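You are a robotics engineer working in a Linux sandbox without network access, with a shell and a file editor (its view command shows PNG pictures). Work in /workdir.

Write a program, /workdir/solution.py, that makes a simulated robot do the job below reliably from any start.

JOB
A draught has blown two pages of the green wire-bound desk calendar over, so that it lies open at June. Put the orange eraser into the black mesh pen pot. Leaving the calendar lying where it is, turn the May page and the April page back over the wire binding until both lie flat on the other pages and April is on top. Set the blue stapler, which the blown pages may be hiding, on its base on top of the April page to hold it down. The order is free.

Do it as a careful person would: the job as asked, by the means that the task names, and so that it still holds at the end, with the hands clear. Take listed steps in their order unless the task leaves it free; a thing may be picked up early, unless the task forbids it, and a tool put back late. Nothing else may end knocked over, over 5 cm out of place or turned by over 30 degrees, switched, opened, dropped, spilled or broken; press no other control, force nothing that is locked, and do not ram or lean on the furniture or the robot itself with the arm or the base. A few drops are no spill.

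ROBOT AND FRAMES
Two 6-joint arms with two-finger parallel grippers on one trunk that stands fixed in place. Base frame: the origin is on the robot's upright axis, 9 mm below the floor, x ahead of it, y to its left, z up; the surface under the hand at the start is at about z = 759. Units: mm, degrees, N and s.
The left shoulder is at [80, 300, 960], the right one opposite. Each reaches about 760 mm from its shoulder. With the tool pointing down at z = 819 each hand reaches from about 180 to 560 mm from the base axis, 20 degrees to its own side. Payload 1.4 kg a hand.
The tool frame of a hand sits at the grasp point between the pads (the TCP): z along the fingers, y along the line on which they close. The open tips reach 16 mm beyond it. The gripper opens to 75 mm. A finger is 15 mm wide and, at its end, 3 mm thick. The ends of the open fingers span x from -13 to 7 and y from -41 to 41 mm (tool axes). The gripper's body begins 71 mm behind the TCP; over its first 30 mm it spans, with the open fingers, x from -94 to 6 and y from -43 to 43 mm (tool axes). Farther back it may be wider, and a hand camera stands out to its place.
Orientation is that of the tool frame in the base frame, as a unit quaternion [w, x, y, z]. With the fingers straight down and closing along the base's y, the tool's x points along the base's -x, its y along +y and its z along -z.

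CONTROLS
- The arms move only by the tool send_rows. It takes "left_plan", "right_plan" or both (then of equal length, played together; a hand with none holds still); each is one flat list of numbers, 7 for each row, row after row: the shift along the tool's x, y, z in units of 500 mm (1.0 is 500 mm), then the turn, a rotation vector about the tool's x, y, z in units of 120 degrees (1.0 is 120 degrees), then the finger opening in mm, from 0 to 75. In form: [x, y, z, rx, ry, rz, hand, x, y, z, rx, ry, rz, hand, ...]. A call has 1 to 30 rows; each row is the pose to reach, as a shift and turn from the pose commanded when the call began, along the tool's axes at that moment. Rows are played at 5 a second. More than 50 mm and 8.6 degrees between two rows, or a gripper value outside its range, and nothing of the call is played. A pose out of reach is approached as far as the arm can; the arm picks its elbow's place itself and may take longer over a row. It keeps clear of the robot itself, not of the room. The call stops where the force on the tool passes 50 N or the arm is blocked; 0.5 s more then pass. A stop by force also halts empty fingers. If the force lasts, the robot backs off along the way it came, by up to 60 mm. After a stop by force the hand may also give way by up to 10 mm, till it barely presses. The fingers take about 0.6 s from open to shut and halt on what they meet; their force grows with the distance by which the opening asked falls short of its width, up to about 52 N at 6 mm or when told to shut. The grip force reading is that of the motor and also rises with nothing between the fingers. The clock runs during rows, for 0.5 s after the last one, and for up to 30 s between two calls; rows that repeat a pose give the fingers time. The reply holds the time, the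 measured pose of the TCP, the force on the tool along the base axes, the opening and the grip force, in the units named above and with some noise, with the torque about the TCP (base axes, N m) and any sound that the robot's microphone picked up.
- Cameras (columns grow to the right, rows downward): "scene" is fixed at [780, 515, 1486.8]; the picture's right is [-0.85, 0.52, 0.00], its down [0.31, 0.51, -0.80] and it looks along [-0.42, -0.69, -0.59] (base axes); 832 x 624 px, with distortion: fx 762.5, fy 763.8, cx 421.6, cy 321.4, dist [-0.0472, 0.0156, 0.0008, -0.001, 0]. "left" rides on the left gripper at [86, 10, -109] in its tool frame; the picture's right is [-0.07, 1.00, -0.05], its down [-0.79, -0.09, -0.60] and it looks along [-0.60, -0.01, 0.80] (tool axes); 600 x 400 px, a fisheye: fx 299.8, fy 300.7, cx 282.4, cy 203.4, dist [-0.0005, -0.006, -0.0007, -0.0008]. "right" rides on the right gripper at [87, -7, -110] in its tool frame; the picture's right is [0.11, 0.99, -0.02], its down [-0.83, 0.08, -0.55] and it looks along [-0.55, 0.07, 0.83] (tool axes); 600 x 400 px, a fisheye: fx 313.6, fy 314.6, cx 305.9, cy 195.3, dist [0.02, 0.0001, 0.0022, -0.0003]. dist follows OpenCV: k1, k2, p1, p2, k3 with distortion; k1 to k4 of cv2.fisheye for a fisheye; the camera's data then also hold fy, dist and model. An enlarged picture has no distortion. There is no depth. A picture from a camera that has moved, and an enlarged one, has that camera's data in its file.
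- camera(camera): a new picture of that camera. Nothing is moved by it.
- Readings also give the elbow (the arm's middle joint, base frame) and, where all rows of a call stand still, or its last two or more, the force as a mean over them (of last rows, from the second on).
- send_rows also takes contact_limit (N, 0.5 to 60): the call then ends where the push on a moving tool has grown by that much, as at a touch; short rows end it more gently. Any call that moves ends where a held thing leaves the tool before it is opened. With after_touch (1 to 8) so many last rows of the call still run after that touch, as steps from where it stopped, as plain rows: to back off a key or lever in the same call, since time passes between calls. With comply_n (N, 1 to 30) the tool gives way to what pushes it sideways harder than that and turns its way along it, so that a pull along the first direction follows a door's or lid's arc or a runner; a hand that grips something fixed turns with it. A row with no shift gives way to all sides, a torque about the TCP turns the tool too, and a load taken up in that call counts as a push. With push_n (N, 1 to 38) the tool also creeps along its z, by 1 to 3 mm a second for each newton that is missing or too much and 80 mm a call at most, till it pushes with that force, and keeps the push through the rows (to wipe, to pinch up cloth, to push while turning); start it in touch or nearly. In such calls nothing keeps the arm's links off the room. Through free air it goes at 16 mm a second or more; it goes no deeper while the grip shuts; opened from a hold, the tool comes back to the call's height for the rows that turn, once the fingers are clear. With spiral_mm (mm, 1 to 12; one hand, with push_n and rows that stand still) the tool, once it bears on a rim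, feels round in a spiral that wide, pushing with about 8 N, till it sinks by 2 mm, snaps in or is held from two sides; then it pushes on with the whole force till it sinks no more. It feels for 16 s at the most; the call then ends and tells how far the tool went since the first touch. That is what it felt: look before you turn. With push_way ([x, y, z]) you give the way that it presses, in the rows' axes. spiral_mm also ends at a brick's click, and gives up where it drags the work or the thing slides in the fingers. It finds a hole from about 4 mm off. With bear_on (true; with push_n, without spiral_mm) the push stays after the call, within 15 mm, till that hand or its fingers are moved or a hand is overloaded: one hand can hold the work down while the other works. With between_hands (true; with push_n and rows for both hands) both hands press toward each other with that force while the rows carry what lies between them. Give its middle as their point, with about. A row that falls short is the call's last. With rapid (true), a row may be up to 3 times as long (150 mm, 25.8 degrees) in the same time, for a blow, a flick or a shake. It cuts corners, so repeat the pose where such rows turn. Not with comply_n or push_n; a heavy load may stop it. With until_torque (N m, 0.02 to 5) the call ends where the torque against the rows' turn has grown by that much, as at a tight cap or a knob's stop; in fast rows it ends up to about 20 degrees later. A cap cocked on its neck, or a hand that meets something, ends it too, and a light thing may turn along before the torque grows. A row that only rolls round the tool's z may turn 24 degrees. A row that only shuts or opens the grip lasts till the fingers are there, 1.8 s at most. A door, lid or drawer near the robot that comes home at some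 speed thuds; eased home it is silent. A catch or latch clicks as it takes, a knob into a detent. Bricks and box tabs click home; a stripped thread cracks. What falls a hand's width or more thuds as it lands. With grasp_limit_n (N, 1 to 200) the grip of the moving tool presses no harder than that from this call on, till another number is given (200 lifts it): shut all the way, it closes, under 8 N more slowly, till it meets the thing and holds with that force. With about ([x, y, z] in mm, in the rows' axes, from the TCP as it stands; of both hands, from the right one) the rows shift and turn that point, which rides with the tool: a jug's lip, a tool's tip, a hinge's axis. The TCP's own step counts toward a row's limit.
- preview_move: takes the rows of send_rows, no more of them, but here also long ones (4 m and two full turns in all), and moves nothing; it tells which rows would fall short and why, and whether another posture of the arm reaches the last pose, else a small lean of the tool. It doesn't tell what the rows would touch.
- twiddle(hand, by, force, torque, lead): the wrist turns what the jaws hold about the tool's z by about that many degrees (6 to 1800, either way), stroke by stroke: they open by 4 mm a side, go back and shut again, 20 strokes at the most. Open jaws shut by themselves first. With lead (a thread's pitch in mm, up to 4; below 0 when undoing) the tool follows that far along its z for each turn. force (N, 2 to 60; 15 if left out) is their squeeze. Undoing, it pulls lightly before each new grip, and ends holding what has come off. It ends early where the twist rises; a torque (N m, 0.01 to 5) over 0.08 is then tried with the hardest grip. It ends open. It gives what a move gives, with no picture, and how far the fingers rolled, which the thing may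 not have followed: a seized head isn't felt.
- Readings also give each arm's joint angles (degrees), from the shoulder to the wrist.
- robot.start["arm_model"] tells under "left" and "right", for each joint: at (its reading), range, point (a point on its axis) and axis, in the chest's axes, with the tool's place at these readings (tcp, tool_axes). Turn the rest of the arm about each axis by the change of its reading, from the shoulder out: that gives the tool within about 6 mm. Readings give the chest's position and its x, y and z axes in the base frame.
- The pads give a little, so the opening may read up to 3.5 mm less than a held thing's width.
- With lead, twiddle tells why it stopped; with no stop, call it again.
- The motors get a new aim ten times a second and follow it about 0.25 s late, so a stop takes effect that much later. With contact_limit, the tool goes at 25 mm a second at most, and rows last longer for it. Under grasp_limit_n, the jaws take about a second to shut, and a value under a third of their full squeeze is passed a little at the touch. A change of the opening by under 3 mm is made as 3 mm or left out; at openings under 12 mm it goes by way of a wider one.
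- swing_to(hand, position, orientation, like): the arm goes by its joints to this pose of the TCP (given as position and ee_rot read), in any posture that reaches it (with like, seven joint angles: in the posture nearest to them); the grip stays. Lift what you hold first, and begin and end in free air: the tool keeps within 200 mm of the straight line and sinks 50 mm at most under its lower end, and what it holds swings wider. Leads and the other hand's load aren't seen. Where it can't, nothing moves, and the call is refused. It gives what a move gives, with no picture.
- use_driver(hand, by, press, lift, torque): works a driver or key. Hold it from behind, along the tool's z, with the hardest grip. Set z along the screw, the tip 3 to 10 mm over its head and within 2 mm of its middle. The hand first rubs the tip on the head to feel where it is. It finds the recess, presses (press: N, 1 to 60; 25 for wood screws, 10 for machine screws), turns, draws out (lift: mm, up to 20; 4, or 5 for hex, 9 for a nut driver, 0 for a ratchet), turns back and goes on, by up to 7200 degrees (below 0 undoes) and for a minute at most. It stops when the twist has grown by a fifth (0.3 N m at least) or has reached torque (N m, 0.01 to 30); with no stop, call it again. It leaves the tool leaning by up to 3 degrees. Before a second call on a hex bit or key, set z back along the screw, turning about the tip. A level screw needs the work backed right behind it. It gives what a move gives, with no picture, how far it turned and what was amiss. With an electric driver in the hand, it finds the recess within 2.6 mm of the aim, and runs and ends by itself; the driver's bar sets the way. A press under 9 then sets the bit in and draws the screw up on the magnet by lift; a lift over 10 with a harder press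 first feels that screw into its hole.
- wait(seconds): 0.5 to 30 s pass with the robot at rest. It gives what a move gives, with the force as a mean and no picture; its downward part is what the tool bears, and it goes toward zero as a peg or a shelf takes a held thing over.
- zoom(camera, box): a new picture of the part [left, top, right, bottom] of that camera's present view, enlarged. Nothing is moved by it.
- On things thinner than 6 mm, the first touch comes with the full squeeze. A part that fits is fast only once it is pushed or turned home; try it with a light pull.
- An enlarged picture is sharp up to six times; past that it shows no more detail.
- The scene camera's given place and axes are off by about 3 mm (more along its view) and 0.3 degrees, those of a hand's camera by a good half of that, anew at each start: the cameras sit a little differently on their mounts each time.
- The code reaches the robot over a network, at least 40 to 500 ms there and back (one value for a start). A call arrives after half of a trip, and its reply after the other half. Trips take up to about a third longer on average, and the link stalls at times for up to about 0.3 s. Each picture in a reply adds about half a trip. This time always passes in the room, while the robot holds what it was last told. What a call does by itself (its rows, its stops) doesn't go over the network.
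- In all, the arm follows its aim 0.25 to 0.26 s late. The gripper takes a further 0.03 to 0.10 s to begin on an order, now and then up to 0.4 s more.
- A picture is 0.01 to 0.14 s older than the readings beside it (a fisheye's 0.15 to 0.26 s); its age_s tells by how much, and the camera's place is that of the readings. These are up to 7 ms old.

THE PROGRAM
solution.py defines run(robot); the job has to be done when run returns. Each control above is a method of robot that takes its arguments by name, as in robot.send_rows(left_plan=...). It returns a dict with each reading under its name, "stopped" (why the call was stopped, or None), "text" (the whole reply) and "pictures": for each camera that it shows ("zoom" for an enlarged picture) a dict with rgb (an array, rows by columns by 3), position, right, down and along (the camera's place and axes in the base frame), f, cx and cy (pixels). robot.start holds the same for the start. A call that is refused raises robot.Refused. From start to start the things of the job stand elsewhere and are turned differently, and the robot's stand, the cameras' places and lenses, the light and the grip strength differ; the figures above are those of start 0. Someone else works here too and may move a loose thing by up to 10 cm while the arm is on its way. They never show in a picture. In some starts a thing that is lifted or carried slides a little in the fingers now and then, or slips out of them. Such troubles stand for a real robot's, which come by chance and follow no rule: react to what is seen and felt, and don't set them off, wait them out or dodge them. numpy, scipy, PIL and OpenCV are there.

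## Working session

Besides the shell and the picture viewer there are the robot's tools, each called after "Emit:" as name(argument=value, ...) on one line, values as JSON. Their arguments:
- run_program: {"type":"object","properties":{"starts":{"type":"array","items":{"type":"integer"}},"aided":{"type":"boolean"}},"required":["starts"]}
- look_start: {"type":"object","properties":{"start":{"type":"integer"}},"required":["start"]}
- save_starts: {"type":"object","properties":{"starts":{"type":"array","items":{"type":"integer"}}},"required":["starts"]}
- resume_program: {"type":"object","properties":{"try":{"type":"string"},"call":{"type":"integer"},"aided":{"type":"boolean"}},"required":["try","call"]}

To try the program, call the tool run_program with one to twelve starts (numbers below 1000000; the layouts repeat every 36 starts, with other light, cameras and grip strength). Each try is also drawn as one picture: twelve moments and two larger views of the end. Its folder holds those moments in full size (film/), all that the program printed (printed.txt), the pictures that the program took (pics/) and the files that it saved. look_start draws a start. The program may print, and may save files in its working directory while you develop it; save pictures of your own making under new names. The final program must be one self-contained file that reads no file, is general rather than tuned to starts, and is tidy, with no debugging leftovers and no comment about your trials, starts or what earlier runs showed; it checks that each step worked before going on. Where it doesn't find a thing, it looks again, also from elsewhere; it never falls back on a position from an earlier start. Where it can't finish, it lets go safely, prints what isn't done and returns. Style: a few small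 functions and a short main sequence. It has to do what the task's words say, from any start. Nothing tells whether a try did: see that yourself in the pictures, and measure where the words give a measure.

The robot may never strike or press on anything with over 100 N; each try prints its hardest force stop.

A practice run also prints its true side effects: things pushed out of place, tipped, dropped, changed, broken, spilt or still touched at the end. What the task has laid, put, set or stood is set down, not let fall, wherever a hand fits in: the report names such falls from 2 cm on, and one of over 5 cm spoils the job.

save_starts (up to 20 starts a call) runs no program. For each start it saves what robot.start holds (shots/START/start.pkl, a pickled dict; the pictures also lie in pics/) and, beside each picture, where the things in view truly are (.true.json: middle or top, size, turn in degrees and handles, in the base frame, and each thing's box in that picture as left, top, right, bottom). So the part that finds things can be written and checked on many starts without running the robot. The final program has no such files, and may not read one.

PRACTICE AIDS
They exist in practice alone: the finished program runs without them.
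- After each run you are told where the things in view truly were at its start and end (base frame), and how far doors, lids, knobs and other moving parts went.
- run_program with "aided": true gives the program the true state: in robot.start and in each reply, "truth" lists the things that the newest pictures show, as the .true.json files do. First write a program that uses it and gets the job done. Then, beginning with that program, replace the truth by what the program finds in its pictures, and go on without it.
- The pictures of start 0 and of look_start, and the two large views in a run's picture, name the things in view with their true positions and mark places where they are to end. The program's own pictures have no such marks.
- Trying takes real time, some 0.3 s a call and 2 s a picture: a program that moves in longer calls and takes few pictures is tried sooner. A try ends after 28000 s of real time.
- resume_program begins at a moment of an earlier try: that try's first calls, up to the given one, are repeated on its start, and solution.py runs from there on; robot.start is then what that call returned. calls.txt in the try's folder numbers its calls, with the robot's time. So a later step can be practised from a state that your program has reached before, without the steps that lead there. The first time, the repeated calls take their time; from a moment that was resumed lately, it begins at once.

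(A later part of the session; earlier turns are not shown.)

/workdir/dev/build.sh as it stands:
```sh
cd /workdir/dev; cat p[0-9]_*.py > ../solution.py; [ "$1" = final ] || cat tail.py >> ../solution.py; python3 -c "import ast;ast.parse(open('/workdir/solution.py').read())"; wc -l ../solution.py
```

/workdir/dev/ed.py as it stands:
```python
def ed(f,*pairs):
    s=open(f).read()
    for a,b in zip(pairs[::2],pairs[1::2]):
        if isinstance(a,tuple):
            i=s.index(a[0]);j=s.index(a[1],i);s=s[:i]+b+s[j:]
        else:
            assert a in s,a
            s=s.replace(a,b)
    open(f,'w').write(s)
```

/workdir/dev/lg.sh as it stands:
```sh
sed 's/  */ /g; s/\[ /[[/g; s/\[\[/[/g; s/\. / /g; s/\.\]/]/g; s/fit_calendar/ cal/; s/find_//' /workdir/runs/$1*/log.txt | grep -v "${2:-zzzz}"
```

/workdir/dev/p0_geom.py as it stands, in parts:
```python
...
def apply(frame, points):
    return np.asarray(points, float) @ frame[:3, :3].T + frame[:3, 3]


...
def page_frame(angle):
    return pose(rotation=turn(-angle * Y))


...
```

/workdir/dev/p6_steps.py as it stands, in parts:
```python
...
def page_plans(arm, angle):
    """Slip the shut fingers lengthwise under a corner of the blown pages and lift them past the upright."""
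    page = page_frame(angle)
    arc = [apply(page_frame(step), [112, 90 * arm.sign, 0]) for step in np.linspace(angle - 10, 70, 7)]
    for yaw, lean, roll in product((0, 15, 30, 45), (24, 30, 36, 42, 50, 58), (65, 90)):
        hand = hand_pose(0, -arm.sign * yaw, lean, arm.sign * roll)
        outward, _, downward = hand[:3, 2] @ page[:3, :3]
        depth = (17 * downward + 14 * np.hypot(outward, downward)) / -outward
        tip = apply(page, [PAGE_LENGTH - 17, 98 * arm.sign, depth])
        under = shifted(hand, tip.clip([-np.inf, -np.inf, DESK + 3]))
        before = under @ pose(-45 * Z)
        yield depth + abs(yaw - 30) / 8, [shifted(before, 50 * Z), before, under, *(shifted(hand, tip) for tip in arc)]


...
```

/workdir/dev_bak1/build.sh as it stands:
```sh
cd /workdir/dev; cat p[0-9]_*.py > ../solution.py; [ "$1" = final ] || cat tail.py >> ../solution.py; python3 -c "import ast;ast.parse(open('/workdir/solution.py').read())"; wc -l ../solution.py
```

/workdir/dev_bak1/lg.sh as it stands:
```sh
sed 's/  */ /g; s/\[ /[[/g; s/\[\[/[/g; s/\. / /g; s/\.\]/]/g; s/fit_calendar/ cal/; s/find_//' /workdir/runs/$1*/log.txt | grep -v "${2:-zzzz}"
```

Emit:
run_program(starts=[123,167,192,154])

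```text
start 123: the program ran to its end; ended at 174 s after 98 calls; force stops 0; side effects: none; picture: runs/018_start123/film.png
truly, at the start (base frame, mm): eraser middle [447.0, 17.0, 770.0], turned 4.0 degrees; pen pot middle [419.0, -135.0, 803.0], turned -86.0 degrees; april page middle [333.0, 79.0, 794.0], turned to 150.0 degrees (shut 0.0, open 335.0); may page middle [333.0, 79.0, 794.0], turned to 150.0 degrees (shut 0.0, open 335.0); stapler middle [291.0, 84.0, 770.0], turned -83.0 degrees; desk calendar middle [474.0, 90.0, 759.0], turned 94.0 degrees; hole punch lever middle [553.0, -417.0, 809.0], turned to -0.0 degrees (shut 0.0, open 16.0); sparkling water bottle middle [574.0, -193.0, 861.0], turned -156.0 degrees; lid middle [574.0, -193.0, 964.0], turned -156.0 degrees; hole punch middle [562.0, -416.0, 772.0], turned -86.0 degrees; june page middle [460.0, 89.0, 763.0], turned to 0.2 degrees (shut 0.0, open 335.0); july page middle [460.0, 89.0, 763.0], turned to 0.2 degrees (shut 0.0, open 335.0); august page middle [460.0, 89.0, 763.0], turned to 0.1 degrees (shut 0.0, open 335.0); september page middle [460.0, 89.0, 762.0], turned to 0.1 degrees (shut 0.0, open 335.0); october page middle [460.0, 89.0, 762.0], turned to 0.1 degrees (shut 0.0, open 335.0); november page middle [460.0, 89.0, 762.0], turned to 0.0 degrees (shut 0.0, open 335.0)
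truly, at the end (base frame, mm): eraser middle [410.0, -127.0, 789.0], turned 84.0 degrees; pen pot middle [420.0, -135.0, 803.0], turned -86.0 degrees; april page middle [465.0, 95.0, 764.0], turned to 0.2 degrees (shut 0.0, open 335.0); may page middle [465.0, 95.0, 763.0], turned to 0.1 degrees (shut 0.0, open 335.0); stapler middle [462.0, 98.0, 780.0], turned -96.0 degrees; desk calendar middle [479.0, 96.0, 758.0], turned 94.0 degrees; lid middle [574.0, -193.0, 964.0], turned -156.0 degrees; stapler arm middle [462.0, 97.0, 804.0], turned to -0.0 degrees (shut 0.0, open 9.0); sparkling water bottle middle [574.0, -193.0, 861.0], turned -156.0 degrees; june page middle [465.0, 95.0, 763.0], turned to 0.1 degrees (shut 0.0, open 335.0); july page middle [465.0, 95.0, 763.0], turned to 0.1 degrees (shut 0.0, open 335.0); august page middle [465.0, 95.0, 763.0], turned to 0.1 degrees (shut 0.0, open 335.0); september page middle [465.0, 95.0, 762.0], turned to 0.1 degrees (shut 0.0, open 335.0); october page middle [465.0, 95.0, 762.0], turned to 0.0 degrees (shut 0.0, open 335.0); january page middle [465.0, 95.0, 756.0], turned to 360.0 degrees (shut 0.0, open 335.0); hole punch lever middle [553.0, -417.0, 809.0], turned to -0.0 degrees (shut 0.0, open 16.0)
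truly, parts that move: april page turns from 0 (shut) to 335 (open) degrees: 150 at the start, 0.1 to 150.4 on the way, 0.2 at the end; may page turns from 0 (shut) to 335 (open) degrees: 150 at the start, 0 to 150.4 on the way, 0.1 at the end; hole punch lever turns from 0 (shut) to 16 (open) degrees: -0 at the start, -0 to -0 on the way, -0 at the end; june page turns from 0 (shut) to 335 (open) degrees: 0.2 at the start, 0 to 0.3 on the way, 0.1 at the end; july page turns from 0 (shut) to 335 (open) degrees: 0.2 at the start, 0 to 0.2 on the way, 0.1 at the end; august page turns from 0 (shut) to 335 (open) degrees: 0.1 at the start, 0 to 0.2 on the way, 0.1 at the end; september page turns from 0 (shut) to 335 (open) degrees: 0.1 at the start, 0 to 0.1 on the way, 0.1 at the end; october page turns from 0 (shut) to 335 (open) degrees: 0.1 at the start, 0 to 0.1 on the way, 0 at the end

start 167: the program ran to its end; ended at 231 s after 125 calls; force stops 0; side effects: none; picture: runs/018_start167/film.png
truly, at the start (base frame, mm): eraser middle [623.0, -142.0, 763.0], turned -4.0 degrees; pen pot middle [573.0, -289.0, 796.0], turned -94.0 degrees; april page middle [517.0, -64.0, 786.0], turned to 152.3 degrees (shut 0.0, open 335.0); may page middle [518.0, -64.0, 786.0], turned to 152.2 degrees (shut 0.0, open 335.0); stapler middle [466.0, -64.0, 765.0], turned -82.0 degrees; desk calendar middle [660.0, -74.0, 752.0], turned 86.0 degrees; stapler arm middle [466.0, -65.0, 791.0], turned to -0.0 degrees (shut 0.0, open 9.0)
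truly, at the end (base frame, mm): eraser middle [578.0, -284.0, 782.0], turned -49.0 degrees; pen pot middle [573.0, -289.0, 796.0], turned -94.0 degrees; april page middle [647.0, -73.0, 757.0], turned to 0.1 degrees (shut 0.0, open 335.0); may page middle [647.0, -73.0, 757.0], turned to 0.1 degrees (shut 0.0, open 335.0); stapler middle [651.0, -55.0, 774.0], turned -124.0 degrees; desk calendar middle [661.0, -74.0, 752.0], turned 86.0 degrees
truly, parts that move: april page turns from 0 (shut) to 335 (open) degrees: 152.3 at the start, 0.1 to 152.4 on the way, 0.1 at the end; may page turns from 0 (shut) to 335 (open) degrees: 152.2 at the start, 0 to 152.3 on the way, 0.1 at the end; stapler arm turns from 0 (shut) to 9 (open) degrees: -0 at the start, -0 to -0 on the way, -0 at the end; june page turns from 0 (shut) to 335 (open) degrees: 0.2 at the start, 0 to 0.3 on the way, 0.1 at the end; july page turns from 0 (shut) to 335 (open) degrees: 0.2 at the start, 0 to 0.2 on the way, 0.1 at the end; august page turns from 0 (shut) to 335 (open) degrees: 0.1 at the start, 0 to 0.2 on the way, 0.1 at the end; october page turns from 0 (shut) to 335 (open) degrees: 0.1 at the start, 0 to 0.1 on the way, 0 at the end; calendar stand turns from 0 (shut) to 24 (open) degrees: -0 at the start, -0 to -0 on the way, -0 at the end
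stuck: the fingers missed the eraser

start 192: the program ran to its end; ended at 168 s after 110 calls; force stops 0; side effects: none; picture: runs/018_start192/film.png
truly, at the start (base frame, mm): eraser middle [446.0, -47.0, 773.0], turned -1.0 degrees; pen pot middle [403.0, -196.0, 809.0], turned -91.0 degrees; april page middle [340.0, 25.0, 800.0], turned to 146.9 degrees (shut 0.0, open 335.0); may page middle [341.0, 25.0, 800.0], turned to 146.8 degrees (shut 0.0, open 335.0); stapler middle [300.0, 34.0, 774.0], turned -93.0 degrees; desk calendar middle [480.0, 22.0, 762.0], turned 89.0 degrees; hole punch lever middle [559.0, -434.0, 815.0], turned to -0.0 degrees (shut 0.0, open 16.0); hole punch middle [565.0, -442.0, 776.0], turned -144.0 degrees; stapler arm middle [300.0, 33.0, 800.0], turned to -0.0 degrees (shut 0.0, open 9.0); june page middle [467.0, 22.0, 766.0], turned to 0.2 degrees (shut 0.0, open 335.0); july page middle [467.0, 22.0, 766.0], turned to 0.2 degrees (shut 0.0, open 335.0); august page middle [467.0, 22.0, 766.0], turned to 0.1 degrees (shut 0.0, open 335.0); september page middle [467.0, 22.0, 765.0], turned to 0.1 degrees (shut 0.0, open 335.0); october page middle [467.0, 22.0, 765.0], turned to 0.1 degrees (shut 0.0, open 335.0); november page middle [467.0, 22.0, 765.0], turned to 0.0 degrees (shut 0.0, open 335.0); december page middle [467.0, 22.0, 764.0], turned to -0.0 degrees (shut 0.0, open 335.0)
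truly, at the end (base frame, mm): eraser middle [406.0, -191.0, 767.0], turned -149.0 degrees; pen pot middle [408.0, -195.0, 809.0], turned -91.0 degrees; april page middle [472.0, 24.0, 766.0], turned to 0.1 degrees (shut 0.0, open 335.0); may page middle [472.0, 24.0, 766.0], turned to 0.1 degrees (shut 0.0, open 335.0); stapler middle [470.0, 21.0, 783.0], turned -92.0 degrees; desk calendar middle [486.0, 24.0, 761.0], turned 89.0 degrees; hole punch lever middle [559.0, -434.0, 815.0], turned to -0.0 degrees (shut 0.0, open 16.0); stapler arm middle [470.0, 20.0, 810.0], turned to -0.0 degrees (shut 0.0, open 9.0); june page middle [472.0, 24.0, 766.0], turned to 0.1 degrees (shut 0.0, open 335.0); july page middle [472.0, 24.0, 766.0], turned to 0.1 degrees (shut 0.0, open 335.0); august page middle [472.0, 24.0, 766.0], turned to 0.1 degrees (shut 0.0, open 335.0); september page middle [472.0, 24.0, 765.0], turned to 0.0 degrees (shut 0.0, open 335.0); october page middle [472.0, 24.0, 765.0], turned to 0.0 degrees (shut 0.0, open 335.0); november page middle [472.0, 24.0, 765.0], turned to 0.0 degrees (shut 0.0, open 335.0); december page middle [472.0, 24.0, 764.0], turned to -0.0 degrees (shut 0.0, open 335.0); hole punch middle [565.0, -442.0, 776.0], turned -144.0 degrees
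truly, parts that move: april page turns from 0 (shut) to 335 (open) degrees: 146.9 at the start, 0 to 147 on the way, 0.1 at the end; may page turns from 0 (shut) to 335 (open) degrees: 146.8 at the start, 0 to 146.9 on the way, 0.1 at the end; hole punch lever turns from 0 (shut) to 16 (open) degrees: -0 at the start, -0 to -0 on the way, -0 at the end; stapler arm turns from 0 (shut) to 9 (open) degrees: -0 at the start, -0 to -0 on the way, -0 at the end; june page turns from 0 (shut) to 335 (open) degrees: 0.2 at the start, -0 to 0.3 on the way, 0.1 at the end; july page turns from 0 (shut) to 335 (open) degrees: 0.2 at the start, -0 to 0.2 on the way, 0.1 at the end; august page turns from 0 (shut) to 335 (open) degrees: 0.1 at the start, -0 to 0.2 on the way, 0.1 at the end; september page turns from 0 (shut) to 335 (open) degrees: 0.1 at the start, 0 to 0.1 on the way, 0 at the end

start 154: the program ran to its end; ended at 183 s after 98 calls; force stops 0; side effects: none; picture: runs/018_start154/film.png
truly, at the start (base frame, mm): eraser middle [448.0, -21.0, 755.0], turned -6.0 degrees; pen pot middle [391.0, -166.0, 786.0], turned -96.0 degrees; april page middle [348.0, 60.0, 783.0], turned to 147.4 degrees (shut 0.0, open 335.0); may page middle [348.0, 60.0, 783.0], turned to 147.3 degrees (shut 0.0, open 335.0); stapler middle [307.0, 57.0, 757.0], turned -99.0 degrees; desk calendar middle [488.0, 45.0, 745.0], turned 84.0 degrees; stapler arm middle [307.0, 55.0, 783.0], turned to -0.0 degrees (shut 0.0, open 9.0); june page middle [474.0, 46.0, 750.0], turned to 0.2 degrees (shut 0.0, open 335.0); july page middle [474.0, 46.0, 749.0], turned to 0.2 degrees (shut 0.0, open 335.0); august page middle [474.0, 46.0, 749.0], turned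 to 0.1 degrees (shut 0.0, open 335.0); september page middle [474.0, 46.0, 749.0], turned to 0.1 degrees (shut 0.0, open 335.0); october page middle [474.0, 46.0, 748.0], turned to 0.1 degrees (shut 0.0, open 335.0); november page middle [474.0, 46.0, 748.0], turned to 0.0 degrees (shut 0.0, open 335.0); december page middle [474.0, 46.0, 748.0], turned to -0.0 degrees (shut 0.0, open 335.0); january page middle [474.0, 46.0, 742.0], turned to 360.0 degrees (shut 0.0, open 335.0); calendar stand middle [490.0, 45.0, 743.0], turned to -0.0 degrees (shut 0.0, open 24.0)
truly, at the end (base frame, mm): eraser middle [394.0, -168.0, 754.0], turned 20.0 degrees; pen pot middle [392.0, -165.0, 786.0], turned -96.0 degrees; april page middle [483.0, 50.0, 750.0], turned to 0.1 degrees (shut 0.0, open 335.0); may page middle [483.0, 50.0, 750.0], turned to 0.1 degrees (shut 0.0, open 335.0); stapler middle [490.0, 55.0, 766.0], turned -98.0 degrees; desk calendar middle [497.0, 49.0, 745.0], turned 84.0 degrees; hole punch lever middle [494.0, -410.0, 794.0], turned to -0.0 degrees (shut 0.0, open 16.0); hole punch middle [502.0, -405.0, 758.0], turned -56.0 degrees; glue stick middle [569.0, 292.0, 789.0], turned -165.0 degrees; stapler arm middle [490.0, 54.0, 792.0], turned to -0.0 degrees (shut 0.0, open 9.0); pen middle [234.0, -591.0, 745.0], turned -16.0 degrees; june page middle [483.0, 50.0, 749.0], turned to 0.1 degrees (shut 0.0, open 335.0); july page middle [483.0, 50.0, 749.0], turned to 0.1 degrees (shut 0.0, open 335.0); august page middle [483.0, 50.0, 749.0], turned to 0.1 degrees (shut 0.0, open 335.0); september page middle [483.0, 50.0, 748.0], turned to 0.0 degrees (shut 0.0, open 335.0); october page middle [483.0, 50.0, 748.0], turned to 0.0 degrees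 (shut 0.0, open 335.0)
truly, parts that move: april page turns from 0 (shut) to 335 (open) degrees: 147.4 at the start, 0 to 147.5 on the way, 0.1 at the end; may page turns from 0 (shut) to 335 (open) degrees: 147.3 at the start, -0 to 147.4 on the way, 0.1 at the end; stapler arm turns from 0 (shut) to 9 (open) degrees: -0 at the start, -0 to -0 on the way, -0 at the end; june page turns from 0 (shut) to 335 (open) degrees: 0.2 at the start, -0 to 0.3 on the way, 0.1 at the end; july page turns from 0 (shut) to 335 (open) degrees: 0.2 at the start, -0 to 0.2 on the way, 0.1 at the end; august page turns from 0 (shut) to 335 (open) degrees: 0.1 at the start, -0 to 0.2 on the way, 0.1 at the end; september page turns from 0 (shut) to 335 (open) degrees: 0.1 at the start, -0 to 0.1 on the way, 0 at the end; october page turns from 0 (shut) to 335 (open) degrees: 0.1 at the start, -0 to 0.1 on the way, 0 at the end
```

```bash
cd /workdir/dev; export OMP_NUM_THREADS=1 OPENBLAS_NUM_THREADS=1; python3 - <<'E'
from ed import ed
ed('p6_steps.py','''    arc = [apply(page_frame(step), [112, 90 * arm.sign, 0]) for step in np.linspace(angle - 10, 70, 7)]
''','''    arc = [apply(page_frame(step), [radius, 92 * arm.sign, 0])
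           for step, radius in np.linspace([angle - 8, 121], [70, 112], 7)]
''','tries=4','tries=5')
E
sh build.sh; for r in 123 192 154 167; do sh lg.sh 018_start$r | grep "allows\|pot_stands\|in_pot\|pot hand\|right pot" | cut -c1-110 | tr '\n' ';'; echo; done
```

```text
1010 ../solution.py
pot hand [11 -220 -6] y0 [80 80 98] 0.80;eraser_in_pot False;rank right pot n107 1 [19 -220 104] yaw0 lean40 . [19 -220 72] yaw0 lean40;rank right pot n107 32 [13 -220 102] yaw0 lean20 . [13 -220 87] yaw0 lean20;pot hand [10 -221 -6] y0 [79 79 97] 0.70;rank right pot n107 33 [12 -221 101] yaw0 lean20 . [12 -221 87] yaw0 lean20;pot_stands_at True;pot hand [10 -221 -6] y0 [79 79 97] 0.78;eraser_in_pot True;
pot hand [15 -220 -6] y0 [83 83 102] 0.79;eraser_in_pot False;rank right pot n106 -2 [23 -220 108] yaw0 lean40 . [23 -220 76] yaw0 lean40;rank right pot n107 32 [20 -220 131] yaw0 lean55 . [20 -220 87] yaw0 lean55;pot hand None;pot hand [10 -222 -6] y0 [86 86 105] 0.65;rank right pot n107 29 [11 -222 116] yaw0 lean5 . [11 -222 93] yaw0 lean5;pot hand [10 -220 -6] y0 [86 86 105] 0.61;rank right pot n107 29 [11 -220 116] yaw0 lean5 . [11 -220 93] yaw0 lean5;pot_stands_at True;pot hand [14 -219 -6] y0 [85 85 104] 0.80;eraser_in_pot True;
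pot hand [10 -222 -6] y0 [74 74 91] 0.80;eraser_in_pot False;rank right pot n104 7 [19 -222 97] yaw0 lean40 . [19 -222 65] yaw0 lean40;rank right pot n105 36 [11 -222 95] yaw0 lean20 . [11 -222 82] yaw0 lean20;pot hand [10 -220 -6] y0 [73 73 90] 0.77;rank right pot n104 36 [10 -219 94] yaw0 lean20 . [10 -219 81] yaw0 lean20;pot_stands_at True;pot hand [10 -221 -6] y0 [75 75 92] 0.76;eraser_in_pot True;
pot hand [10 -217 -6] y0 [77 77 95] 0.82;eraser_in_pot False;rank right pot n70 3 [18 -217 101] yaw0 lean40 . [18 -217 69] yaw0 lean40;pot hand [10 -218 -6] y0 [78 78 96] 0.83;eraser_in_pot False;rank right pot n70 3 [18 -218 102] yaw0 lean40 . [18 -218 70] yaw0 lean40;rank right pot n74 31 [-6 -218 115] yaw0 lean20 . [-6 -218 84] yaw0 lean20;pot hand [10 -218 -6] y0 [79 79 96] 0.73;rank right pot n75 31 [-5 -218 116] yaw0 lean20 . [-5 -218 84] yaw0 lean20;pot_stands_at True;pot hand [9 -217 -6] y0 [77 77 95] 0.81;eraser_in_pot True;
```

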